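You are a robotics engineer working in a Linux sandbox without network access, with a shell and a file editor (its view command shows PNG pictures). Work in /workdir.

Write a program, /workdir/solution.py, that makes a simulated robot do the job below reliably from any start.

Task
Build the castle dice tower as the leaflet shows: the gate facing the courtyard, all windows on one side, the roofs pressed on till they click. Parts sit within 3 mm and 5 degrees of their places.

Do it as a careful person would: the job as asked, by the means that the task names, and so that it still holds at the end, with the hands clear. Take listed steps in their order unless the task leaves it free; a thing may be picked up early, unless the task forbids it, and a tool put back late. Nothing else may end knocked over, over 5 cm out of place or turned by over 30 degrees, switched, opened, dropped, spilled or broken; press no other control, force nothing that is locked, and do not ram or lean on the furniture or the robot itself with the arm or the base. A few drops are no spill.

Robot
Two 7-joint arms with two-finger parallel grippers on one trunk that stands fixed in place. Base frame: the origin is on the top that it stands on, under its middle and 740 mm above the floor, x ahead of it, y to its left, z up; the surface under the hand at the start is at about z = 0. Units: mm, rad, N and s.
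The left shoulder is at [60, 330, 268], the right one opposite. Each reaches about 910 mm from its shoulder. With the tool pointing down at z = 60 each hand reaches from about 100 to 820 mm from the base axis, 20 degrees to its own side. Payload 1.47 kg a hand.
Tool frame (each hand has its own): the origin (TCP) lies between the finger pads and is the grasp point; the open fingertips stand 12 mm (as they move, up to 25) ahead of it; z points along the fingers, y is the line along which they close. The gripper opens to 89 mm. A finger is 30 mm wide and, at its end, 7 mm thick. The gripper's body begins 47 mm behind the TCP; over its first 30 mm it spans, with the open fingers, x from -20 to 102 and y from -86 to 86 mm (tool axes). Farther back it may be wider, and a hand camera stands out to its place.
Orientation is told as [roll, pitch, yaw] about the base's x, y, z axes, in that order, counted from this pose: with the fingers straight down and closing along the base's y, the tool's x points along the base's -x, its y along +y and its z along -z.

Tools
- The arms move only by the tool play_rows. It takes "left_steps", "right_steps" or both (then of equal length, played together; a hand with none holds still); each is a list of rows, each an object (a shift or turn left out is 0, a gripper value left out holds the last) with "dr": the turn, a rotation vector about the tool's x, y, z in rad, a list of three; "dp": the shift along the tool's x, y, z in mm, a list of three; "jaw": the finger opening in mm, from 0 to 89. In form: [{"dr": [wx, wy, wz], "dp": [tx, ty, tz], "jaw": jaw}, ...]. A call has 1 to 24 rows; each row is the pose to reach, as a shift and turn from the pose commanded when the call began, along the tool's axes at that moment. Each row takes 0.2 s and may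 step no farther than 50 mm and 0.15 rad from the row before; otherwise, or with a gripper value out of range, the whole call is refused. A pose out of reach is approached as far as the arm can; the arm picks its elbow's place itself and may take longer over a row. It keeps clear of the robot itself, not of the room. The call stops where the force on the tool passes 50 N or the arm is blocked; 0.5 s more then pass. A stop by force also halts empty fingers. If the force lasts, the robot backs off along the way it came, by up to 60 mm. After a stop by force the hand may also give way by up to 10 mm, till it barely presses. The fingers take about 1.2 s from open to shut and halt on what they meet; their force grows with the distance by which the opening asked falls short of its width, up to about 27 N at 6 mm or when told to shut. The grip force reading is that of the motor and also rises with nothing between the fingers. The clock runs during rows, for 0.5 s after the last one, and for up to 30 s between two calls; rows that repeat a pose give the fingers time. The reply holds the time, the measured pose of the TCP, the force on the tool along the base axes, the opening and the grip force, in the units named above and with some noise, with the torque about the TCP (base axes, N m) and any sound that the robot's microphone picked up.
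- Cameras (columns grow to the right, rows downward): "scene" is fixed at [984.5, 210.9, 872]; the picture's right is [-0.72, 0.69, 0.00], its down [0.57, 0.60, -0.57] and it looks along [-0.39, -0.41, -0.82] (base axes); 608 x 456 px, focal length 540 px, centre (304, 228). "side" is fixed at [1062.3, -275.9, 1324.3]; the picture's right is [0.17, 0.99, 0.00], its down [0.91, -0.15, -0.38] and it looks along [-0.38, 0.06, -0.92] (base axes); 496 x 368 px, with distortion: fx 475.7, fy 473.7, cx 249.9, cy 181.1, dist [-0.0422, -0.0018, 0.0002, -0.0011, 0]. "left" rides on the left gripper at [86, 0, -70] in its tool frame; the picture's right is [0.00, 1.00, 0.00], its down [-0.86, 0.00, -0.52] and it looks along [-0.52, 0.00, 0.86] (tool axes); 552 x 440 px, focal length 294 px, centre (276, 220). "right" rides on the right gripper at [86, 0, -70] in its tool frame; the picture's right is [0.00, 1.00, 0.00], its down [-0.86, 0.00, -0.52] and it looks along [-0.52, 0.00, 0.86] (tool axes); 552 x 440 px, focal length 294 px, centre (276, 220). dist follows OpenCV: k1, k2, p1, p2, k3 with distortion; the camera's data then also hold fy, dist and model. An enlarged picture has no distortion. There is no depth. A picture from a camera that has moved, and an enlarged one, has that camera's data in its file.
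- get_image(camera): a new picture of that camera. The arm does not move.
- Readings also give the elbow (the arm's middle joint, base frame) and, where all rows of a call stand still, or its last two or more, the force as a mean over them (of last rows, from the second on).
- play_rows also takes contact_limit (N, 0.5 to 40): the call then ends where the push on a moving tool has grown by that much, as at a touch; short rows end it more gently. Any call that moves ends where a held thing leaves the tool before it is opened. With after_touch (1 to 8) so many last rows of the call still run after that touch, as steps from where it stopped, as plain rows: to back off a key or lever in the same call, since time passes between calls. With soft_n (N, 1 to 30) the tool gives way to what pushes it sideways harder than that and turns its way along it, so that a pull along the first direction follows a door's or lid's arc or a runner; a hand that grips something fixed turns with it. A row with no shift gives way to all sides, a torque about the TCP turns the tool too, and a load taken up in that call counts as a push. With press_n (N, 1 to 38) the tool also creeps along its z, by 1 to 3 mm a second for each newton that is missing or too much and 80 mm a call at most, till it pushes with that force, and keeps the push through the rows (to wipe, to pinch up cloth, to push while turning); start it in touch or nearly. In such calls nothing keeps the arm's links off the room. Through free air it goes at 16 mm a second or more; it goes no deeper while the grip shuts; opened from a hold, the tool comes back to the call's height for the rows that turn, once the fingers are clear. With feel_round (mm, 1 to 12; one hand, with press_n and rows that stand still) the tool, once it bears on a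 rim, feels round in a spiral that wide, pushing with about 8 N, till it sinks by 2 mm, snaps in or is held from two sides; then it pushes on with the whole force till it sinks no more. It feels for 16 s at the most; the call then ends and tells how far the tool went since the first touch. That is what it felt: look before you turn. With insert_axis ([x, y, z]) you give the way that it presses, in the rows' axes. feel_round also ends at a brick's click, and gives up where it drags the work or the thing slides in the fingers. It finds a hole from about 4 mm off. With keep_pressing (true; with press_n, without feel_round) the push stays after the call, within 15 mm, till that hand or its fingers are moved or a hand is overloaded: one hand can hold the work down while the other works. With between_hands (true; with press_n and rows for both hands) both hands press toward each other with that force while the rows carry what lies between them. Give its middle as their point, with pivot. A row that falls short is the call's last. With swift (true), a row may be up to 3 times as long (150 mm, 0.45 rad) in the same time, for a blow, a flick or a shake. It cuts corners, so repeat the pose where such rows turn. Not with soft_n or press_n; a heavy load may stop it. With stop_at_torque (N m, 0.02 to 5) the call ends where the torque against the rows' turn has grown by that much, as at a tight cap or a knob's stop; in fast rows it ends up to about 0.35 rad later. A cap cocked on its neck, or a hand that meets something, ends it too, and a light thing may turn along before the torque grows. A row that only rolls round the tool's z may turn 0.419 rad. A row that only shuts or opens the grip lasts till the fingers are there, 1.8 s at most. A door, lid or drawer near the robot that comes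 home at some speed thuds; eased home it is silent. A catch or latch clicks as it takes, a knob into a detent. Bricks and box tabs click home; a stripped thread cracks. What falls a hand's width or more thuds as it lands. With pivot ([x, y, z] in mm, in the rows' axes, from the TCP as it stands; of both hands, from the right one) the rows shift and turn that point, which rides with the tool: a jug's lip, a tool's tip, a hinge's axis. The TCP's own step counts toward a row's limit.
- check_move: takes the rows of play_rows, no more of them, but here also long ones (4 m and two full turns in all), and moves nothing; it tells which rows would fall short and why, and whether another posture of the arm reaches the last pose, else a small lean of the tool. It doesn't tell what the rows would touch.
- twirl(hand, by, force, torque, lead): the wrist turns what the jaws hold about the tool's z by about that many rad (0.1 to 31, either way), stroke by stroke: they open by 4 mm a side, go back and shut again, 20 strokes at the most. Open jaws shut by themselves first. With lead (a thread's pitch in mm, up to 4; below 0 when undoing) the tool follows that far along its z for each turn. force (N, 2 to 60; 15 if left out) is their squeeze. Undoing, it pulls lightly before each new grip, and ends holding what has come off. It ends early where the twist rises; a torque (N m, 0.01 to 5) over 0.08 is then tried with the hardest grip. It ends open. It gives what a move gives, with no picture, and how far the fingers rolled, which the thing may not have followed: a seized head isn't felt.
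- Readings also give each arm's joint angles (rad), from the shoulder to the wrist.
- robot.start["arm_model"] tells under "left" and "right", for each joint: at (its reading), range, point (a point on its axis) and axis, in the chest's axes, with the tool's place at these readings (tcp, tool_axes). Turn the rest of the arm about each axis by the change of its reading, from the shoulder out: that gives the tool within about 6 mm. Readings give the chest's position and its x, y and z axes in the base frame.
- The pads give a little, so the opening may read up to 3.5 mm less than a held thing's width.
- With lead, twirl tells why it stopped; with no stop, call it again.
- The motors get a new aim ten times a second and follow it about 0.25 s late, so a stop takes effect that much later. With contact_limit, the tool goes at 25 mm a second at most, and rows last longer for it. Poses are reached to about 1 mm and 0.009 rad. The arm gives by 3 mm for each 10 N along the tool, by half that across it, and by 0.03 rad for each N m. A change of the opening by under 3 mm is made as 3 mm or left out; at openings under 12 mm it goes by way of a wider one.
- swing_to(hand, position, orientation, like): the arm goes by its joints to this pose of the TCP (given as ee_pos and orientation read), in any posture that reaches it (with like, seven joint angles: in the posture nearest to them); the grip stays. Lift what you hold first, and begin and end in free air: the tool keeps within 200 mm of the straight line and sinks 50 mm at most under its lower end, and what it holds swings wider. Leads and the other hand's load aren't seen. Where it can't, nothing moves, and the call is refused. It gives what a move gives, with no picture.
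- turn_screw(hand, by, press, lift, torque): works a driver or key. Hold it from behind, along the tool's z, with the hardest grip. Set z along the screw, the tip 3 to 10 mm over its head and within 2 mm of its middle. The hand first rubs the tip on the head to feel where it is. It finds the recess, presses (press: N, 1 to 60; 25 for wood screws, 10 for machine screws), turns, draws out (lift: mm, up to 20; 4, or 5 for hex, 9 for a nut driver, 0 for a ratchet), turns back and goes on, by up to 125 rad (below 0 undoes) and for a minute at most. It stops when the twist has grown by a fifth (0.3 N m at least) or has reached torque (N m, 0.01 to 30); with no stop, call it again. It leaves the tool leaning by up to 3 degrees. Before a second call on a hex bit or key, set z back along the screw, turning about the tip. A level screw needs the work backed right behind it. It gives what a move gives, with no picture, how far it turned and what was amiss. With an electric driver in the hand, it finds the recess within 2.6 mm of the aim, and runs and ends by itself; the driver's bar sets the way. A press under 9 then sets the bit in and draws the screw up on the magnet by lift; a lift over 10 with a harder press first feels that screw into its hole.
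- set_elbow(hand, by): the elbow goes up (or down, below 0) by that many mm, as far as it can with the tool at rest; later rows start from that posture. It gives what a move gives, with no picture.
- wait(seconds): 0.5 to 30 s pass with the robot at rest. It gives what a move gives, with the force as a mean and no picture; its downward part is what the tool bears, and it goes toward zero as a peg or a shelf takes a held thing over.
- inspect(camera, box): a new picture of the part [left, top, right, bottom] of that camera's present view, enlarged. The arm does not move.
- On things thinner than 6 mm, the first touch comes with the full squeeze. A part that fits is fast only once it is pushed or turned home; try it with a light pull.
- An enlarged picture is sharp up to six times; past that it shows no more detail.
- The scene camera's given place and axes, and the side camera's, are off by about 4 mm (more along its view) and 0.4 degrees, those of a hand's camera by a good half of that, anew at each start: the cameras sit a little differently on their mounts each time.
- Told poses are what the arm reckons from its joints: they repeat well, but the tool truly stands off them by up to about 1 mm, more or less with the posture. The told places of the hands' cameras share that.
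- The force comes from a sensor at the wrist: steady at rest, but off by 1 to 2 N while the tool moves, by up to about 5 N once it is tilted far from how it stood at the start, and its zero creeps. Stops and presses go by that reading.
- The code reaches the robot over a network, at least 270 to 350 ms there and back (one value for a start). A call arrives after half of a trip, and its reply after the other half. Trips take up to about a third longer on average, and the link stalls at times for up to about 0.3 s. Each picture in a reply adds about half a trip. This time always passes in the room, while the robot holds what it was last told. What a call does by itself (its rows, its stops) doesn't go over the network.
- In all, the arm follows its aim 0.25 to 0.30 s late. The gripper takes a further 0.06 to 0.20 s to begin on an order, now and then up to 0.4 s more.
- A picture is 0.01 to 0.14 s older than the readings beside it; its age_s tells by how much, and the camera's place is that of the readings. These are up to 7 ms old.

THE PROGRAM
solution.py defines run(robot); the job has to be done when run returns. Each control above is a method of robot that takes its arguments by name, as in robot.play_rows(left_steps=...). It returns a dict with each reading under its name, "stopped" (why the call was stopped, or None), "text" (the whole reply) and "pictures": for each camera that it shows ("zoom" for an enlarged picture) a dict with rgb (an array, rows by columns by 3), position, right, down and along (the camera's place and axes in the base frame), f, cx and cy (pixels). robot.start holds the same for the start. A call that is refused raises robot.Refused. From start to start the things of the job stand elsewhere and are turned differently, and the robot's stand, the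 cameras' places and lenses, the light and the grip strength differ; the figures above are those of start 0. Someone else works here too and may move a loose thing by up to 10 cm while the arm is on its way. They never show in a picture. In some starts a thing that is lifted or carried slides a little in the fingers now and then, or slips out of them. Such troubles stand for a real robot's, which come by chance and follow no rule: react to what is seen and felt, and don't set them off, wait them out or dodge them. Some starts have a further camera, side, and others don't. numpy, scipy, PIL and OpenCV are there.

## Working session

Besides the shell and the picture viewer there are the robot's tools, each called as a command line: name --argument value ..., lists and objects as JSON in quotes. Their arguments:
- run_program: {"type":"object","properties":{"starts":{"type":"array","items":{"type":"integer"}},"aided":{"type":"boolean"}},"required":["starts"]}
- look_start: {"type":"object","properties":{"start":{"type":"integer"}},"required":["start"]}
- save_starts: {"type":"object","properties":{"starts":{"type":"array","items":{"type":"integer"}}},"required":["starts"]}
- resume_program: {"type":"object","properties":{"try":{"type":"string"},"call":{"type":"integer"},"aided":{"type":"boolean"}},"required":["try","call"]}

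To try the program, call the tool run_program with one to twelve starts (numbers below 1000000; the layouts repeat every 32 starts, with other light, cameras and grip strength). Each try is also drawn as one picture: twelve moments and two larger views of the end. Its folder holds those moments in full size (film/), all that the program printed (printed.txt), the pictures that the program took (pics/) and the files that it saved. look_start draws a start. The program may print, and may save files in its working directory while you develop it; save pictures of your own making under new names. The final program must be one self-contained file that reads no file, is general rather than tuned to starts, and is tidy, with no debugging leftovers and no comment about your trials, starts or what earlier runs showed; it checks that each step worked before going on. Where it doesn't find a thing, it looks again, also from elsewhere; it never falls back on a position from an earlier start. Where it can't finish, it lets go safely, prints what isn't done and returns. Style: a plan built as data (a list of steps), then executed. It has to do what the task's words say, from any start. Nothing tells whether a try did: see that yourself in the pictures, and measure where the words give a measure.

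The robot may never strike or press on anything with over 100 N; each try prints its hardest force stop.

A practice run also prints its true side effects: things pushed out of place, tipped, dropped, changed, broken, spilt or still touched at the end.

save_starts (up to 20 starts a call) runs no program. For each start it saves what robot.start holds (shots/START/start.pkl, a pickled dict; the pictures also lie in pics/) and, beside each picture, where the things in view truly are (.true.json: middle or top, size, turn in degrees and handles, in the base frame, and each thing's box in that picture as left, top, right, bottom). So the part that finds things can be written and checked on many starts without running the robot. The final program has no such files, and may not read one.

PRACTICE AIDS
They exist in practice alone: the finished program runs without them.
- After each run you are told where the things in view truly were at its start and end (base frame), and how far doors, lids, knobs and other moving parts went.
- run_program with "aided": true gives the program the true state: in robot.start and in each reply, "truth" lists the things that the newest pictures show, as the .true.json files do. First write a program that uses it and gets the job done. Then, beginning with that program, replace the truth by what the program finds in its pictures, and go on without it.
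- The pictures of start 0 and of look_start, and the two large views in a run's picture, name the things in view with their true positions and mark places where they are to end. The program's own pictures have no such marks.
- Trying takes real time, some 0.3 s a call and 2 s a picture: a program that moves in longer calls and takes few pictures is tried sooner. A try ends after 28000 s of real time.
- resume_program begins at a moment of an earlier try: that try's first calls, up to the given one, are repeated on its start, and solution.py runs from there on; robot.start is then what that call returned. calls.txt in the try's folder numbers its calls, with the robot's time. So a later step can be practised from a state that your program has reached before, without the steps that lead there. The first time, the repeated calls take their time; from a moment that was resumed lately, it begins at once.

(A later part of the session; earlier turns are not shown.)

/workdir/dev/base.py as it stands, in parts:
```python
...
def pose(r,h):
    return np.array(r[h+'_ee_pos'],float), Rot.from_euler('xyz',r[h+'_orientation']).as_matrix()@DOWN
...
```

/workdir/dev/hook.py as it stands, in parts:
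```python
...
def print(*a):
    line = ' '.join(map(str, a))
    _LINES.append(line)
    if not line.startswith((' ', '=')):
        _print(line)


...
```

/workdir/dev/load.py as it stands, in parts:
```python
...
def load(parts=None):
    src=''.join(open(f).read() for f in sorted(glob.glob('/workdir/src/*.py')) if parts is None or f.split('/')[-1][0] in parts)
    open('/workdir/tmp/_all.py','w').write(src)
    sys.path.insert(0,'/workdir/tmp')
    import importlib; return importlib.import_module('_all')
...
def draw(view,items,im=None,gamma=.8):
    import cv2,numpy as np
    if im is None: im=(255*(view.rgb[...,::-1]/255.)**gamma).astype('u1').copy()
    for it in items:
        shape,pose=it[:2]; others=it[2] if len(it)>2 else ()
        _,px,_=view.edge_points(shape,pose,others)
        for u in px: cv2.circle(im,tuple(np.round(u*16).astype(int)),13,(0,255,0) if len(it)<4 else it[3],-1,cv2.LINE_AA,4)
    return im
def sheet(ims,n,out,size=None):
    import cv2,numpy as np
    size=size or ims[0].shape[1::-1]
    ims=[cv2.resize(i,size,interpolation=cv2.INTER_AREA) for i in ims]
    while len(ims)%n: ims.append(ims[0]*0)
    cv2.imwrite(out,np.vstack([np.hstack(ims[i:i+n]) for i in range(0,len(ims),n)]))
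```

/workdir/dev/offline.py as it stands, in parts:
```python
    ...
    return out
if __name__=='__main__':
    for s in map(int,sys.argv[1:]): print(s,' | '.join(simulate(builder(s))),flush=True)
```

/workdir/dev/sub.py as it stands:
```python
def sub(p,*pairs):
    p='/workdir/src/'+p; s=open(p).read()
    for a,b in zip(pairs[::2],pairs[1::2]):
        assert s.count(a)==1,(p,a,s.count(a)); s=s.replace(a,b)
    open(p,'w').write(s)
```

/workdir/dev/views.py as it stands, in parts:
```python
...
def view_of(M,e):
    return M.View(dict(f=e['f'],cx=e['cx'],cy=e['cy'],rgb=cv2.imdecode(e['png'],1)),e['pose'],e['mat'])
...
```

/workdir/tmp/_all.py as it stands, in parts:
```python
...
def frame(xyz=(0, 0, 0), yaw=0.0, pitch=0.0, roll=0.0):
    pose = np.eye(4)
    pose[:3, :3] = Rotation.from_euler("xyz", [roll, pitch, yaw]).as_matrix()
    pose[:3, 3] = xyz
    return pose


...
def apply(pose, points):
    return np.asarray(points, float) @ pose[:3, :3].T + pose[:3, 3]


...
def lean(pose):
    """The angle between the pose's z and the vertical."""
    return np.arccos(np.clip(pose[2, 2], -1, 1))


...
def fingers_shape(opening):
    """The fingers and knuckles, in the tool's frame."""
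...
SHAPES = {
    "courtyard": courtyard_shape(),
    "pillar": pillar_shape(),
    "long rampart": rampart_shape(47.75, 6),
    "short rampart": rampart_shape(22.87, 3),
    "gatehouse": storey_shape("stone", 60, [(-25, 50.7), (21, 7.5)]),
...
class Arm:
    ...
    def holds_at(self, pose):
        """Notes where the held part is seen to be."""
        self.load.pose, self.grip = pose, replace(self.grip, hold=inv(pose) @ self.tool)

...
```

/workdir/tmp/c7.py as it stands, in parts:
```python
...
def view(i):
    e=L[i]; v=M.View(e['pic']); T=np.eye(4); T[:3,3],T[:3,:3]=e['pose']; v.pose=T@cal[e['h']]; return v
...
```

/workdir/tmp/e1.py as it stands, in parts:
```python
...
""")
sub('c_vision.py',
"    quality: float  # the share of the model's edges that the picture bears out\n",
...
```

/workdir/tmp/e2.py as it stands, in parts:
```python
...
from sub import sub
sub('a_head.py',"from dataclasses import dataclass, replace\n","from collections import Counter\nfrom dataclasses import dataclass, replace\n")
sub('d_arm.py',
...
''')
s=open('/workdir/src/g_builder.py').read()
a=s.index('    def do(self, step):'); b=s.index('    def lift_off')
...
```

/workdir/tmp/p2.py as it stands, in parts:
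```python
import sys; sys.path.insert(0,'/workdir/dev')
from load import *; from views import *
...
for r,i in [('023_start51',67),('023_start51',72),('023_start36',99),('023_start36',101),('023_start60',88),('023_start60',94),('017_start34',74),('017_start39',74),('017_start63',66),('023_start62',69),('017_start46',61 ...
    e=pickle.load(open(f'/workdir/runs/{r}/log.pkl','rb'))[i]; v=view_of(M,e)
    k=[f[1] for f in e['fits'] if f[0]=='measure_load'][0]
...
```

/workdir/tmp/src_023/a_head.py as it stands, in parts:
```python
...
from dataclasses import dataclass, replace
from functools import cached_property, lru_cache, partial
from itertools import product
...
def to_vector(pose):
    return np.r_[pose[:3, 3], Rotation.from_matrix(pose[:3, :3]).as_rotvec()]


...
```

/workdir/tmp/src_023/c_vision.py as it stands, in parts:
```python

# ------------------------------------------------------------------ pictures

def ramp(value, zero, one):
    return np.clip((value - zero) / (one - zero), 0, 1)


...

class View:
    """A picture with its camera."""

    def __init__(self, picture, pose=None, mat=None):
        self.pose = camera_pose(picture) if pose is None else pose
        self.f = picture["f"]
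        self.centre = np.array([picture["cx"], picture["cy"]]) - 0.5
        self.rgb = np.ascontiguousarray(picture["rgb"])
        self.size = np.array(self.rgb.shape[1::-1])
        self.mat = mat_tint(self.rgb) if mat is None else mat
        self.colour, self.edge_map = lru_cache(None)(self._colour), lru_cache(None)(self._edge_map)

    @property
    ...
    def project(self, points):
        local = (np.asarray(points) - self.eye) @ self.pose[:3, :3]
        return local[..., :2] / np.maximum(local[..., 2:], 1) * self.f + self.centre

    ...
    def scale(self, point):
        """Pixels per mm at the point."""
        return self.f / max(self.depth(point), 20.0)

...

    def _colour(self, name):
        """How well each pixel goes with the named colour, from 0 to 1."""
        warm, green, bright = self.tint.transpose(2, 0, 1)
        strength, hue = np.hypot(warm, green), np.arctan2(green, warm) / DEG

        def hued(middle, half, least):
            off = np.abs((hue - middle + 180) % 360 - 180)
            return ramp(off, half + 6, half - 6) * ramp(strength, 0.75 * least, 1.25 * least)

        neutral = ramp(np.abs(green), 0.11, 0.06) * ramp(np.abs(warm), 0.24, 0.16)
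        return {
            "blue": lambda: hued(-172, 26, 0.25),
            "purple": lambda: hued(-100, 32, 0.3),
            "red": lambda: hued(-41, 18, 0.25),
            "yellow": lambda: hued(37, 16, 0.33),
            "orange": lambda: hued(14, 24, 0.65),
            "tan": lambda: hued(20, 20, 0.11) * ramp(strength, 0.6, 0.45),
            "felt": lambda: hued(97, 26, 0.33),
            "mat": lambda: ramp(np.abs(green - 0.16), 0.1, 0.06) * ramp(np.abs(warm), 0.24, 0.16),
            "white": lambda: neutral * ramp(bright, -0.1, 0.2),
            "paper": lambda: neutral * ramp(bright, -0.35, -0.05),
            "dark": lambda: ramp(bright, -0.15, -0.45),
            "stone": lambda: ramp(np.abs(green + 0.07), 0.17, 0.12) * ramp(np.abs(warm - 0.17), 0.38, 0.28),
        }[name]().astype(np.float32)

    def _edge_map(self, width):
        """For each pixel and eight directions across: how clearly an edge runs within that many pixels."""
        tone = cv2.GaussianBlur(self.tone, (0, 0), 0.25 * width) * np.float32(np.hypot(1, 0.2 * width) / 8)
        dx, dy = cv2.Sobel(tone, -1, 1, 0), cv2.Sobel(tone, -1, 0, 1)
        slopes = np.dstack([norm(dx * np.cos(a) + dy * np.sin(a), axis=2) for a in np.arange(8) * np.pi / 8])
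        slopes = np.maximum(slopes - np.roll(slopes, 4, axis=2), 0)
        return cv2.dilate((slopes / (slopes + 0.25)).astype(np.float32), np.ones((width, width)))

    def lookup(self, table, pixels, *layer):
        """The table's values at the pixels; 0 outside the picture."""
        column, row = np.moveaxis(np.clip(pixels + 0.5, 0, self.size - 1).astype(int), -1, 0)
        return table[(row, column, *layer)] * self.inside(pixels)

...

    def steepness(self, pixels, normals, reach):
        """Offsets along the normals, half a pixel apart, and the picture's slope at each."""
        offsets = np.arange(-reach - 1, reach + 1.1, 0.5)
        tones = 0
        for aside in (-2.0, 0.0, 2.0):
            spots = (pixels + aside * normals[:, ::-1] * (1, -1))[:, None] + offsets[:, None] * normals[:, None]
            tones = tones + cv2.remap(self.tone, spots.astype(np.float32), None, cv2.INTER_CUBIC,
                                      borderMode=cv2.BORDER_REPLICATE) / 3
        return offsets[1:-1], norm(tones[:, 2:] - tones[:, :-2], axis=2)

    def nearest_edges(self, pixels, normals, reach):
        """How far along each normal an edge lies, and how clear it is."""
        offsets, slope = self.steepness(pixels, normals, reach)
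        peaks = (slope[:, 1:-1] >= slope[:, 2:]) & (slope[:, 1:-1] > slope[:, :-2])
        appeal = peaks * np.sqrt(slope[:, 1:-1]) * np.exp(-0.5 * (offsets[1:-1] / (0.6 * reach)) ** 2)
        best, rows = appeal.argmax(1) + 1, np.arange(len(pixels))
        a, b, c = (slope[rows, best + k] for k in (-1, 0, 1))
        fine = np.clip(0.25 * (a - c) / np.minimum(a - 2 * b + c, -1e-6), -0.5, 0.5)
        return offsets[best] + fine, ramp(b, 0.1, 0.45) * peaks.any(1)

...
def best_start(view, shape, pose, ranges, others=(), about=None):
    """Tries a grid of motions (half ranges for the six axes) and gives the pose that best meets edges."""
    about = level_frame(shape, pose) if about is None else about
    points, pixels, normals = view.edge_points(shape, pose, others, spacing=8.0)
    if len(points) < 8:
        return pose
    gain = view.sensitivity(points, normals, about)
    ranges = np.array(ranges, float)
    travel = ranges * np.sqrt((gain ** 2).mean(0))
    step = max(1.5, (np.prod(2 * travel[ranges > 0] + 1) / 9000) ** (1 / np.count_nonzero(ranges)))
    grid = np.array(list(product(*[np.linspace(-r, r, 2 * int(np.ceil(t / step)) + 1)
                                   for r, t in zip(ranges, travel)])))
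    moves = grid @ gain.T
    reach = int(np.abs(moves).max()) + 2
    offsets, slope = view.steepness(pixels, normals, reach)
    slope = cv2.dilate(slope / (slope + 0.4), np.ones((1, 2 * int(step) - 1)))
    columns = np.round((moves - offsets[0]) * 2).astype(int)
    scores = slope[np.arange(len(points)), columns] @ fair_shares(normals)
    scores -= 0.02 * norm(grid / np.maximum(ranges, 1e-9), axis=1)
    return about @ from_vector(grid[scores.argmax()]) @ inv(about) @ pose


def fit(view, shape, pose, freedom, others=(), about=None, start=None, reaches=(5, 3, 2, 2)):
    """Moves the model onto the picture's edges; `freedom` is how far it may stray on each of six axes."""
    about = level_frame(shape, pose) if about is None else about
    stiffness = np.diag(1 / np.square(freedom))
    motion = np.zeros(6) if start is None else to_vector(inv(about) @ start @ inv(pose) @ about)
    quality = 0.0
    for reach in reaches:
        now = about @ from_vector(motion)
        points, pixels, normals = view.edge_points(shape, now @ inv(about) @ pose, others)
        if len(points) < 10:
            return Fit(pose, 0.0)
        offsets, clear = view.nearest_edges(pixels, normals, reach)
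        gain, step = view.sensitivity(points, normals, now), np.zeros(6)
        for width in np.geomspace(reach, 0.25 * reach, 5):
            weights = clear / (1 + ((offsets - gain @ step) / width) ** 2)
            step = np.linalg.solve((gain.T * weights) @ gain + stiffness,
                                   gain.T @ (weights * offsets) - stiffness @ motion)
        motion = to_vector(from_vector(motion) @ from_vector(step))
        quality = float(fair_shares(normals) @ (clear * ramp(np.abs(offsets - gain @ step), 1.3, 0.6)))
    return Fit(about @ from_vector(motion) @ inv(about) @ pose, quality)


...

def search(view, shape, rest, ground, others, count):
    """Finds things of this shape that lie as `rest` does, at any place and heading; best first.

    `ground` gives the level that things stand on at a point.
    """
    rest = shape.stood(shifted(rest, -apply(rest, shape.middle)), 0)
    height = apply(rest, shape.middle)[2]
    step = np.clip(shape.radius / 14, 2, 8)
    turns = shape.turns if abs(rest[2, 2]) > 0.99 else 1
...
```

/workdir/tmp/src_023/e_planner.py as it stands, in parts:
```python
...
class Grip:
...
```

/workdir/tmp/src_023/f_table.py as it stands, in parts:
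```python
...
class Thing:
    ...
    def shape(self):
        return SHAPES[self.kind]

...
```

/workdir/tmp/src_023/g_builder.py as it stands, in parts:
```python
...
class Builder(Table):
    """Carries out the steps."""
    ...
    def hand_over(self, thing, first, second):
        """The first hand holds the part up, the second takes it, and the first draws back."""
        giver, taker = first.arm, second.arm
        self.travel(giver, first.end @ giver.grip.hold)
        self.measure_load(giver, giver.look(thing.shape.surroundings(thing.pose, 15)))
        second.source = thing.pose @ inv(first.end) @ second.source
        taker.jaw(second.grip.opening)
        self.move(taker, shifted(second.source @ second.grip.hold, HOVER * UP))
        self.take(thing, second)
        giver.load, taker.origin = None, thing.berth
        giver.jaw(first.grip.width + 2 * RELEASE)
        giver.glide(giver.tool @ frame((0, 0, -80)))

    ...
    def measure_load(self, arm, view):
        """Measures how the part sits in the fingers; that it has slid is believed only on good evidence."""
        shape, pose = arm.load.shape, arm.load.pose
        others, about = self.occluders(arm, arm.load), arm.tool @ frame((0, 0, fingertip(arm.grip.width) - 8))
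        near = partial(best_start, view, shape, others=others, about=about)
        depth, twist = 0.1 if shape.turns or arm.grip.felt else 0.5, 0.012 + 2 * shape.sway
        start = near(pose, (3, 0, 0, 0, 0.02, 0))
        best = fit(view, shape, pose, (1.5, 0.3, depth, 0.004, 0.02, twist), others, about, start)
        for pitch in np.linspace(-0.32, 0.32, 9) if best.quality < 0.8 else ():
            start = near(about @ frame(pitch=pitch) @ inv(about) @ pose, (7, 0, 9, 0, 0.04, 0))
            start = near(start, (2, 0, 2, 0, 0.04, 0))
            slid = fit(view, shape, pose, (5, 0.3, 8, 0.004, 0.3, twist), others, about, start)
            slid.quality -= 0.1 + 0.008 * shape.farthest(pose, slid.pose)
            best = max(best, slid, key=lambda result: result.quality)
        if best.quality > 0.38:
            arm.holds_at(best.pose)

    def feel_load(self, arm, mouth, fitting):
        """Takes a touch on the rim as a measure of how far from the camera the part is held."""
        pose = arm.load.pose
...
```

View /workdir/tmp/a.png

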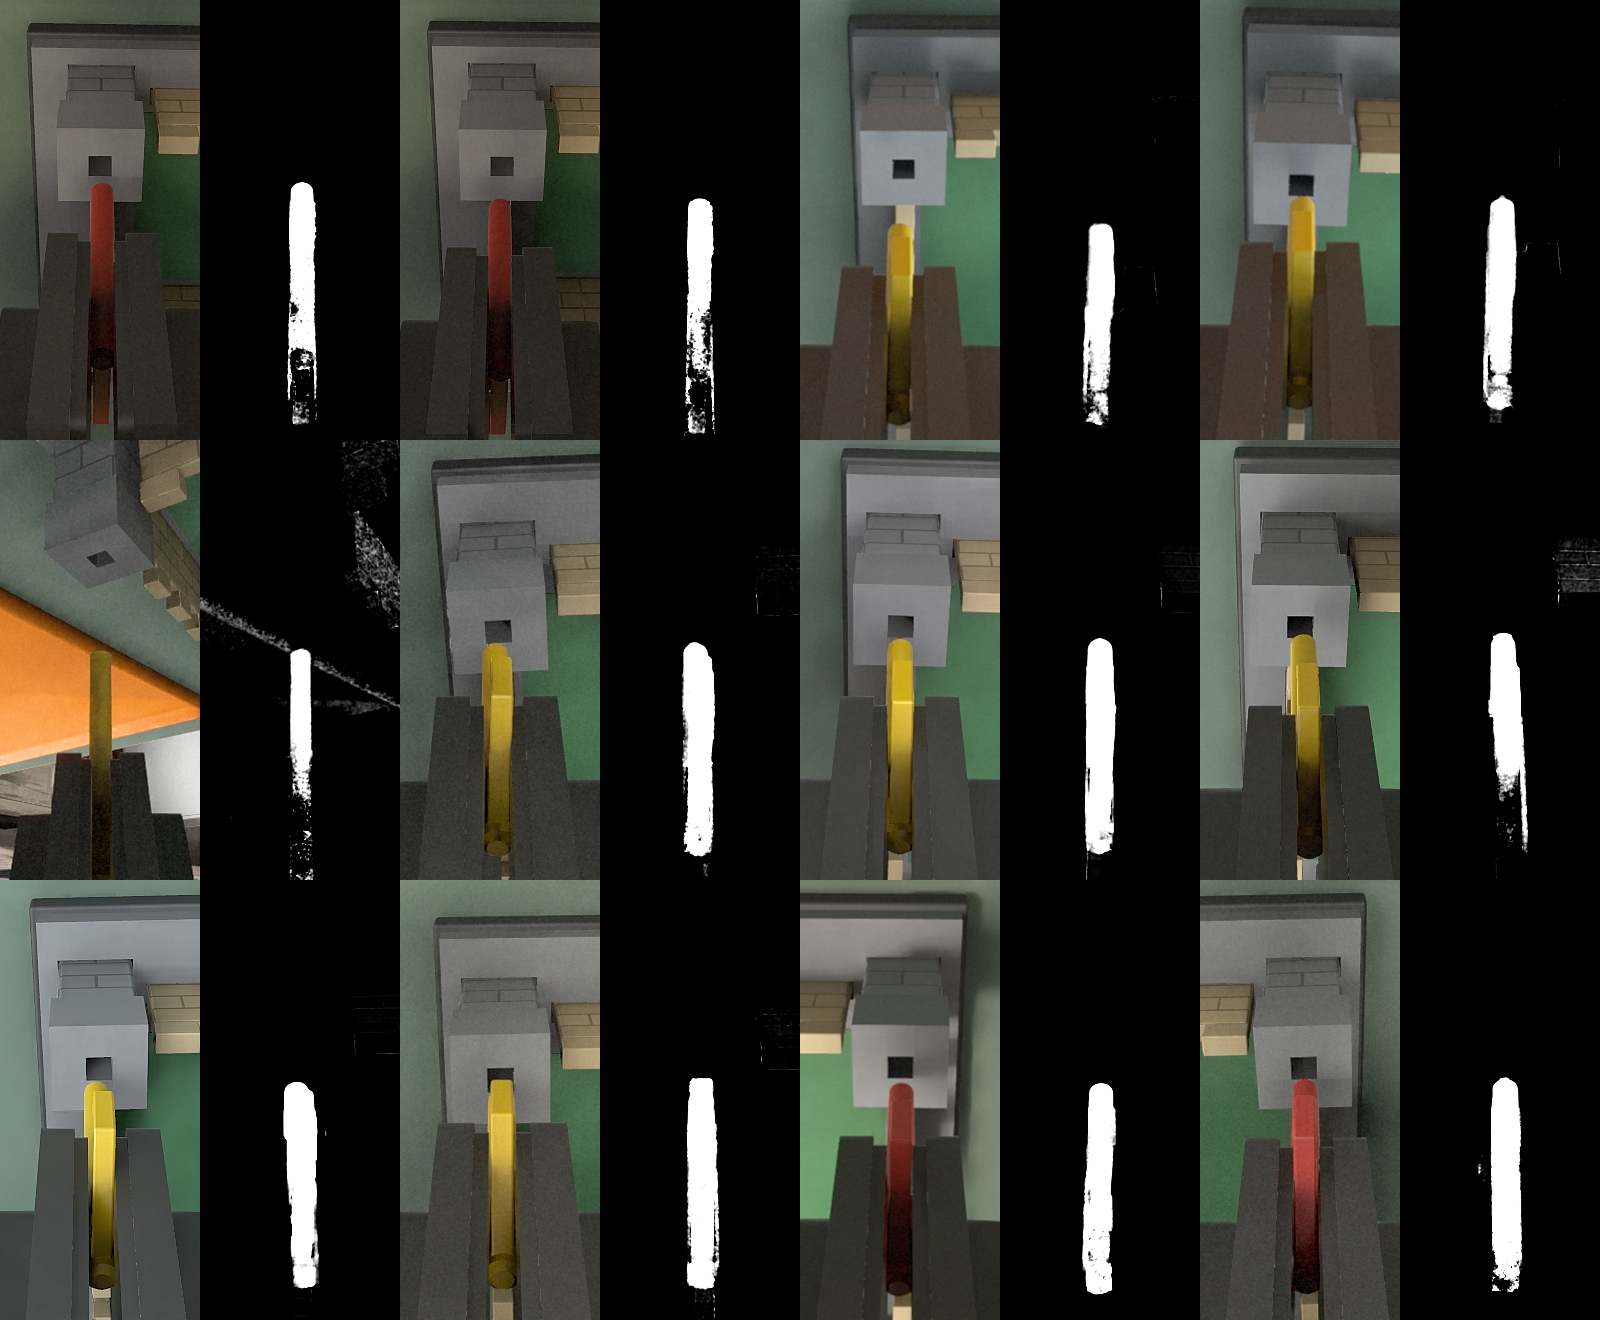

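```bash
cd /workdir && cat > tmp/e.py <<'EOF'
import sys; sys.path.insert(0,'/workdir/dev')
from sub import sub
sub('c_vision.py',
'''        self.colour, self.edge_map = lru_cache(None)(self._colour), lru_cache(None)(self._edge_map)
''','''        self.maps = {}
''',
'''    def _colour(self, name):
''','''    @kept
    def colour(self, name):
''',
'''    def _edge_map(self, width):
''','''    @kept
    def halo(self, name):
        """How much an edge counts at each pixel: little, if it is away from a vivid colour that is asked for."""
        if name not in VIVID:
            return np.ones(self.size[::-1], np.float32)
        return np.maximum(cv2.dilate(self.colour(name), np.ones((5, 5))), 0.05)

    @kept
    def edge_map(self, width):
''',
'''class View:
''','''def kept(method):
    """Has a view keep the maps that the method makes."""
    @wraps(method)
    def keeping(view, argument):
        if (method, argument) not in view.maps:
            view.maps[method, argument] = method(view, argument)
        return view.maps[method, argument]
    return keeping


class View:
''',
'''    def steepness(self, pixels, normals, reach):
''','''    def steepness(self, pixels, normals, reach, colour):
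''',
'''        return offsets[1:-1], norm(tones[:, 2:] - tones[:, :-2], axis=2)

    def nearest_edges(self, pixels, normals, reach):
''','''        halo = self.lookup(self.halo(colour), pixels[:, None] + offsets[1:-1, None] * normals[:, None])
        return offsets[1:-1], halo * norm(tones[:, 2:] - tones[:, :-2], axis=2)

    def nearest_edges(self, pixels, normals, reach, colour):
''',
'''        offsets, slope = self.steepness(pixels, normals, reach)
        peaks''','''        offsets, slope = self.steepness(pixels, normals, reach, colour)
        peaks''',
'''    offsets, slope = view.steepness(pixels, normals, reach)
''','''    offsets, slope = view.steepness(pixels, normals, reach, shape.colour)
''',
'''view.nearest_edges(pixels, normals, reach)
''','''view.nearest_edges(pixels, normals, reach, shape.colour)
''',
'''# ------------------------------------------------------------------ pictures
''','''# ------------------------------------------------------------------ pictures

VIVID = ("red", "yellow", "blue")  # colours that show in any light

''')
sub('a_head.py','from functools import cached_property, lru_cache, partial','from functools import cached_property, lru_cache, partial, wraps')
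EOF
python tmp/e.py
cat > tmp/p3.py <<'EOF'
import sys; sys.path.insert(0,'/workdir/dev')
from load import *; from views import *
import types
M=load()
np.set_printoptions(precision=2,suppress=True,linewidth=200)
def remeasure(e):
    v=view_of(M,e); f=[f for f in e['fits'] if f[0]=='measure_load'][0]; k,p0,p1=f[1:4]
    oth=[(M.SHAPES[kk],p) for kk,p,_,ld in e['things'] if not ld]+[(M.fingers_shape(round(e['opening'])),e['tool'])]
    th=M.Thing(k,'',p0); res=[p0]
    arm=types.SimpleNamespace(load=th,tool=e['tool'],grip=M.Grip(M.inv(p0)@e['tool'],e['opening'],6,0),holds_at=lambda p:res.append(p))
    me=types.SimpleNamespace(occluders=lambda *a:oth)
    M.Builder.measure_load(me,arm,v)
    return v,k,oth,p0,p1,res[-1]
if __name__=='__main__':
  ims=[]
  for a in sys.argv[1:]:
    r,ii=a.split(':'); L=pickle.load(open(f'/workdir/runs/{r}/log.pkl','rb'))
    for i in map(int,ii.split(',')):
        v,k,oth,p0,p1,p2=remeasure(L[i]); d=lambda a,b:M.to_vector(M.inv(a)@b)*(1,1,1,57.3,57.3,57.3)
        print(r,i,k,'old',d(p0,p1),'new',d(p0,p2))
        im=draw(v,[(M.SHAPES[k],p2,oth)],gamma=.7); im=im[110:,186:366].copy(); cv2.putText(im,f'{r[-2:]}:{i}',(4,16),0,.5,(255,255,0),1); ims.append(im)
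  sheet(ims,9,'/workdir/tmp/a.png')
EOF
python - <<'EOF'
import sys; sys.path.insert(0,'/workdir/dev')
from sub import sub
sub('g_builder.py','''        depth, twist = 0.1 if shape.turns or arm.grip.felt else 0.5, 0.012 + 2 * shape.sway
        start = near(pose, (3, 0, 0, 0, 0.02, 0))
        best = fit(view, shape, pose, (1.5, 0.3, depth, 0.004, 0.02, twist), others, about, start)
''','''        depth, twist, swing = 0.1 if shape.turns or arm.grip.felt else 0.5, 0.012, 0.02 + 3 * shape.sway
        start = near(pose, (3, 0, 0, 0, swing, 0))
        best = fit(view, shape, pose, (1.5, 0.3, depth, 0.004, swing, twist), others, about, start)
''')
EOF
OMP_NUM_THREADS=1 python tmp/p3.py 023_start51:66,67,68,69,70,71,72 023_start36:95,96,99,100,101 023_start60:79,80,83,88,89,93,94 023_start62:64,65,68,69 017_start63:60,61,66 017_start39:74
```

```text
023_start51 66 red pennant old [-0.47  0.03 -0.01 -0.09 -0.3  -0.7 ] new [ 2.91  0.14 -2.29  0.14 -1.28 -0.38]
023_start51 67 red pennant old [-0.06 -0.01 -0.    0.03  0.08  0.2 ] new [-0.1  -0.01 -0.01  0.04  0.13  0.17]
023_start51 68 red pennant old [-0.46  0.01  0.02 -0.01  0.58 -0.13] new [ 3.56  0.12 -2.37  0.12 -0.9   0.14]
023_start51 69 red pennant old [-1.02 -0.02  0.02 -0.04  1.17 -0.23] new [ 0.75  0.   -0.01  0.   -0.82 -0.23]
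023_start51 70 red pennant old [-0.88 -0.04  0.02 -0.03  0.93  0.2 ] new [ 4.92  0.18  0.14  0.26 -5.46  0.12]
023_start51 71 red pennant old [-0.39 -0.05  0.01 -0.05  0.42 -0.01] new [ 4.5   0.17  0.11  0.27 -4.91 -1.11]
023_start51 72 red pennant old [ 0.17  0.04  0.    0.04 -0.12 -0.38] new [ 5.11  0.21 -0.23  0.28 -5.16 -0.46]
023_start36 95 red pennant old [-0.68 -0.    0.01  0.15  0.89 -0.66] new [-0.72 -0.01  0.    0.09  0.91 -0.75]
023_start36 96 red pennant old [-0.05  0.   -0.01 -0.11 -0.12 -0.27] new [-0.05  0.01 -0.01 -0.1  -0.12 -0.25]
023_start36 99 yellow pennant old [-2.97  0.31 -0.01  0.2   0.75 -1.8 ] new [-3.03  0.22  0.09  0.19  3.76 -1.39]
023_start36 100 yellow pennant old [-0.17 -0.03 -0.01 -0.08  0.17  0.11] new [-0.19 -0.07 -0.01 -0.2   0.19 -0.  ]
023_start36 101 yellow pennant old [-0.05 -0.09  0.03 -0.36  0.82 -0.56] new [-0.08 -0.11  0.03 -0.3   0.82 -0.29]
023_start60 79 red pennant old [ 1.49  0.1   0.02  0.29 -1.79  2.26] new [ 1.5   0.12  0.02  0.52 -1.81 -1.54]
023_start60 80 red pennant old [ 0.09  0.03 -0.02 -0.01 -0.15 -0.18] new [ 0.1   0.04 -0.02  0.19 -0.17  0.19]
023_start60 83 red pennant old [-0.33  0.07 -0.02 -0.02  0.96 -0.17] new [-0.33  0.07 -0.01 -0.04  0.97 -0.2 ]
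023_start60 88 yellow pennant old [ 0.07 -0.02  0.48 -0.25  0.7   0.33] new [ 2.82  0.03  0.75 -0.19 -2.55  0.17]
023_start60 89 yellow pennant old [ 0.16  0.01 -0.02 -0.02 -0.24  0.02] new [ 0.22  0.07 -0.02  0.3  -0.33 -0.33]
023_start60 93 yellow pennant old [-1.32 -0.23 -0.02  0.01  1.2   2.15] new [-1.24  0.05  0.    0.25  1.14 -0.95]
023_start60 94 yellow pennant old [ 0.45 -0.53 -0.01 -0.59 -0.43  0.01] new [ 0.33 -0.51 -0.01 -0.6  -0.33 -0.1 ]
023_start62 64 red pennant old [-0.79 -0.25 -0.01  0.34  0.78  1.01] new [-0.87 -0.41 -0.02  0.09  0.89  0.86]
023_start62 65 red pennant old [-0.03  0.18  0.    0.19  0.02  0.15] new [ 0.25  0.15  0.01  0.16 -0.22  0.16]
023_start62 68 yellow pennant old [-0.03 -0.04  0.01  0.15 -0.04  0.56] new [-0.   -0.05  0.01  0.15 -0.08  0.56]
023_start62 69 yellow pennant old [-0.15 -0.07  0.04 -0.1   0.23 -0.24] new [-0.14 -0.06  0.04 -0.08  0.23 -0.23]
017_start63 60 red pennant old [-2.    0.17 -0.    0.07  1.42 -1.24] new [-3.68  0.15  2.63  0.11  5.91 -0.29]
017_start63 61 red pennant old [ 0.25 -0.13  0.03 -0.17 -0.24 -0.06] new [ 0.26 -0.13  0.03 -0.16 -0.26 -0.04]
017_start63 66 yellow pennant old [ 0.26 -0.47  0.02 -0.52 -0.25 -0.31] new [ 0.3  -0.5   0.04 -0.64 -0.3  -0.47]
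017_start39 74 yellow pennant old [ 1.51 -0.12  0.06 -0.14 -1.37  0.19] new [ 1.52 -0.12  0.04 -0.17 -1.36  0.14]
```

View /workdir/tmp/a.png

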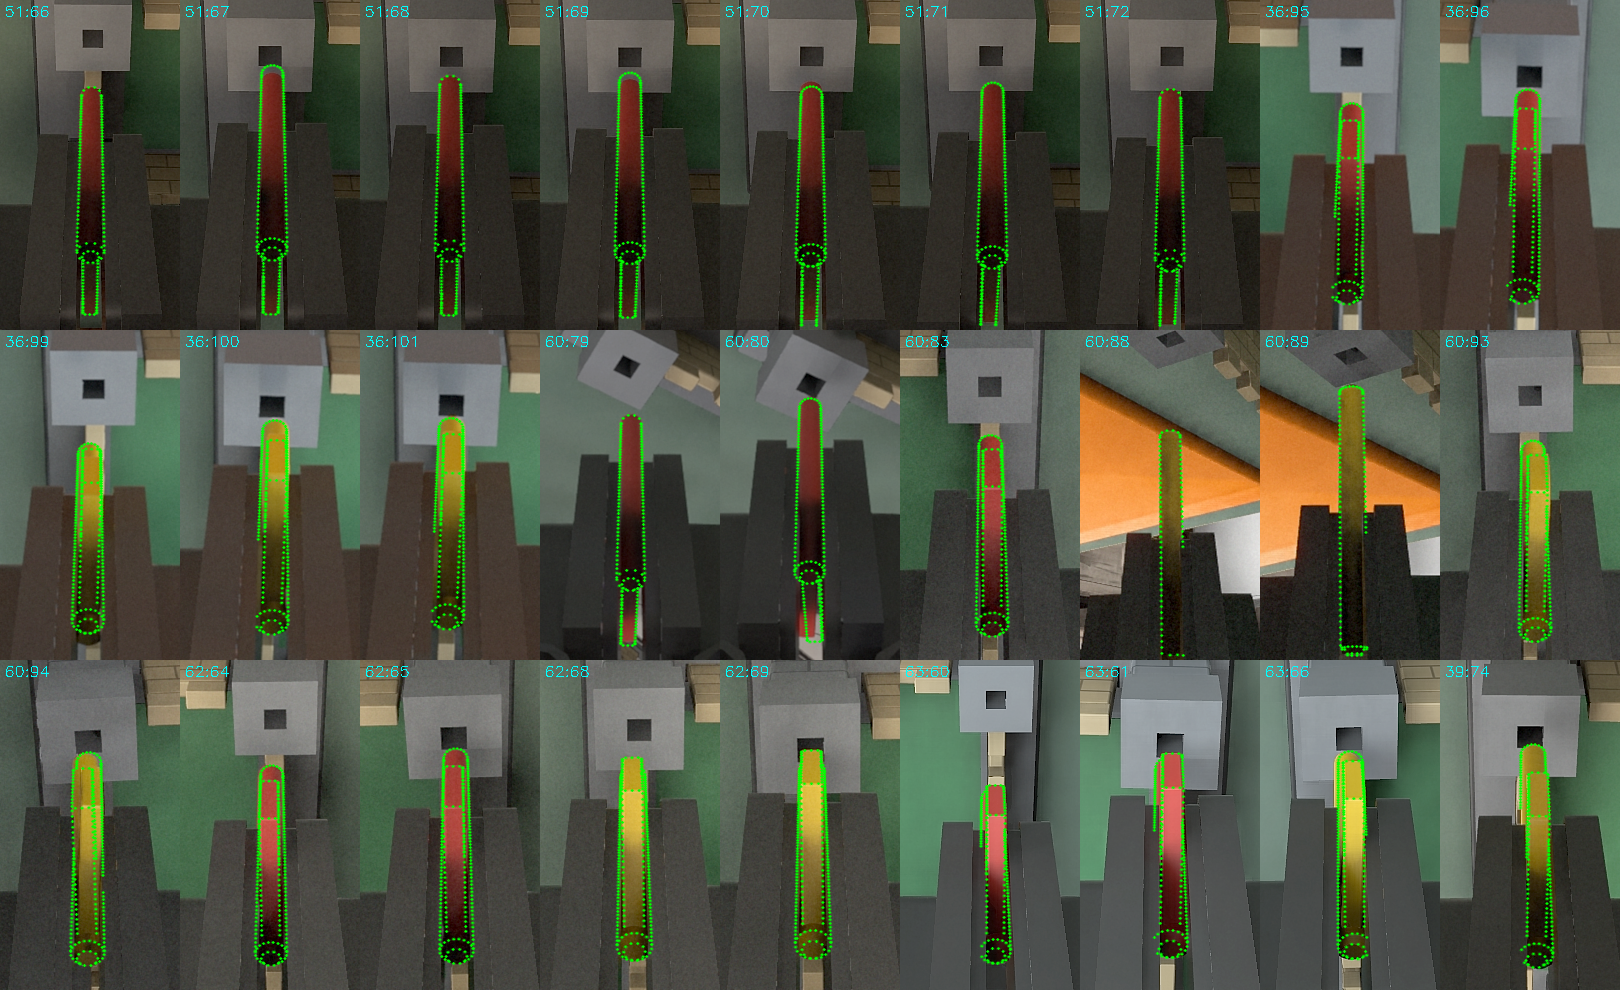

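```bash
cd /workdir && cat > tmp/e.py <<'EOF'
import sys; sys.path.insert(0,'/workdir/dev')
from sub import sub
sub('c_vision.py',
'''def search(view, shape, rest''','''def plumbed(view, shape, pose, about):
    """A held pennant, swung about the grip till its outline ends where its colour does."""
    foot, above = view.project(apply(pose, [(0, 0, 0), (0, 0, 20)]))
    along, steps = (foot - above) / norm(foot - above), np.linspace(-10, 10, 201) * view.scale(pose[:3, 3])
    end = steps[np.cumsum(view.lookup(view.colour(shape.colour), foot + steps[:, None] * along) - 0.5).argmax()] - 1
    swings = np.linspace(-0.18, 0.18, 145)
    poses = [about @ frame(pitch=swing) @ inv(about) @ pose for swing in swings]
    ends = np.array([((view.project(apply(swung, shape.corners)) - foot) @ along).max() for swung in poses])
    return poses[np.argmin(np.abs(ends - end) + 20 * np.abs(swings))] if steps[5] < end < steps[-5] else pose


def search(view, shape, rest''')
sub('g_builder.py','''            arm.holds_at(best.pose)
''','''            arm.holds_at(best.pose)
        if shape.sway and lean(pose) < 0.3:
            arm.holds_at(plumbed(view, shape, arm.load.pose, about))
''')
EOF
python tmp/e.py; sed -i 's/holds_at=lambda p:res.append(p))/holds_at=lambda p:(res.append(p),setattr(th,"pose",p)))/; s/return v,k,oth,p0,p1,res\[-1\]/return v,k,oth,p0,res[-2],res[-1]/' tmp/p3.py; sed -i "s/'old',d(p0,p1),'new',d(p0,p2))/'fit',d(p0,p1),'last',d(p1,p2))/" tmp/p3.py
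OMP_NUM_THREADS=1 python tmp/p3.py 023_start51:66,67,68,69,70,71,72 023_start36:95,96,99,100,101 023_start60:79,80,83,88,89,93,94 023_start62:64,65,68,69 017_start63:60,61,66 017_start39:74
```

```text
023_start51 66 red pennant fit [ 2.91  0.14 -2.29  0.14 -1.28 -0.38] last [ 0.58  0.01  0.03  0.01 -0.72  0.  ]
023_start51 67 red pennant fit [-0.1  -0.01 -0.01  0.04  0.13  0.17] last [ 2.21  0.02  0.01  0.03 -2.86  0.  ]
023_start51 68 red pennant fit [ 3.56  0.12 -2.37  0.12 -0.9   0.14] last [ 0.23  0.    0.01  0.   -0.29  0.  ]
023_start51 69 red pennant fit [ 0.75  0.   -0.01  0.   -0.82 -0.23] last [ 2.1   0.04  0.02  0.05 -2.72  0.  ]
023_start51 70 red pennant fit [ 4.92  0.18  0.14  0.26 -5.46  0.12] last [-1.22 -0.02  0.02 -0.02  1.58 -0.  ]
023_start51 71 red pennant fit [ 4.5   0.17  0.11  0.27 -4.91 -1.11] last [ 0.22  0.01 -0.    0.01 -0.29  0.  ]
023_start51 72 red pennant fit [ 5.11  0.21 -0.23  0.28 -5.16 -0.46] last [ 0.11  0.    0.    0.   -0.14  0.  ]
023_start36 95 red pennant fit [-0.72 -0.01  0.    0.09  0.91 -0.75] last [-0.55 -0.01  0.01 -0.01  0.72  0.01]
023_start36 96 red pennant fit [-0.05  0.01 -0.01 -0.1  -0.12 -0.25] last [ 0.11  0.   -0.    0.   -0.14 -0.  ]
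023_start36 99 yellow pennant fit [-3.03  0.22  0.09  0.19  3.76 -1.39] last [-0.44 -0.01  0.   -0.02  0.57 -0.  ]
023_start36 100 yellow pennant fit [-0.19 -0.07 -0.01 -0.2   0.19 -0.  ] last [-0.44 -0.02  0.03 -0.02  0.57 -0.  ]
023_start36 101 yellow pennant fit [-0.08 -0.11  0.03 -0.3   0.82 -0.29] last [ 0.21  0.01 -0.    0.01 -0.29 -0.  ]
023_start60 79 red pennant fit [ 1.5   0.12  0.02  0.52 -1.81 -1.54] last [ 0.43  0.01  0.01  0.01 -0.57  0.  ]
023_start60 80 red pennant fit [ 0.1   0.04 -0.02  0.19 -0.17  0.19] last [ 0. -0.  0. -0.  0. -0.]
023_start60 83 red pennant fit [-0.33  0.07 -0.01 -0.04  0.97 -0.2 ] last [-0.55 -0.   -0.01 -0.    0.72  0.  ]
023_start60 88 yellow pennant fit [ 2.82  0.03  0.75 -0.19 -2.55  0.17] last [ 0.53 -0.    0.02 -0.   -0.72 -0.01]
023_start60 89 yellow pennant fit [ 0.22  0.07 -0.02  0.3  -0.33 -0.33] last [ 0.53 -0.    0.01 -0.   -0.72 -0.  ]
023_start60 93 yellow pennant fit [-1.24  0.05  0.    0.25  1.14 -0.95] last [-0.11 -0.    0.   -0.    0.14 -0.  ]
023_start60 94 yellow pennant fit [ 0.33 -0.51 -0.01 -0.6  -0.33 -0.1 ] last [-0.77  0.03  0.01  0.04  1.    0.01]
023_start62 64 red pennant fit [-0.87 -0.41 -0.02  0.09  0.89  0.86] last [-0.44  0.01 -0.    0.01  0.57  0.01]
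023_start62 65 red pennant fit [ 0.25  0.15  0.01  0.16 -0.22  0.16] last [ 0.11 -0.    0.   -0.   -0.14 -0.  ]
023_start62 68 yellow pennant fit [-0.   -0.05  0.01  0.15 -0.08  0.56] last [-0. -0.  0.  0.  0.  0.]
023_start62 69 yellow pennant fit [-0.14 -0.06  0.04 -0.08  0.23 -0.23] last [ 0.  0.  0. -0.  0. -0.]
017_start63 60 red pennant fit [-3.68  0.15  2.63  0.11  5.91 -0.29] last [ 0.84  0.    0.03  0.   -1.15 -0.  ]
017_start63 61 red pennant fit [ 0.26 -0.13  0.03 -0.16 -0.26 -0.04] last [-0.31 -0.01 -0.01 -0.01  0.43  0.  ]
017_start63 66 yellow pennant fit [ 0.3  -0.5   0.04 -0.64 -0.3  -0.47] last [-0.52  0.01 -0.01  0.01  0.72  0.  ]
017_start39 74 yellow pennant fit [ 1.52 -0.12  0.04 -0.17 -1.36  0.14] last [ 0.  0.  0. -0.  0. -0.]
```

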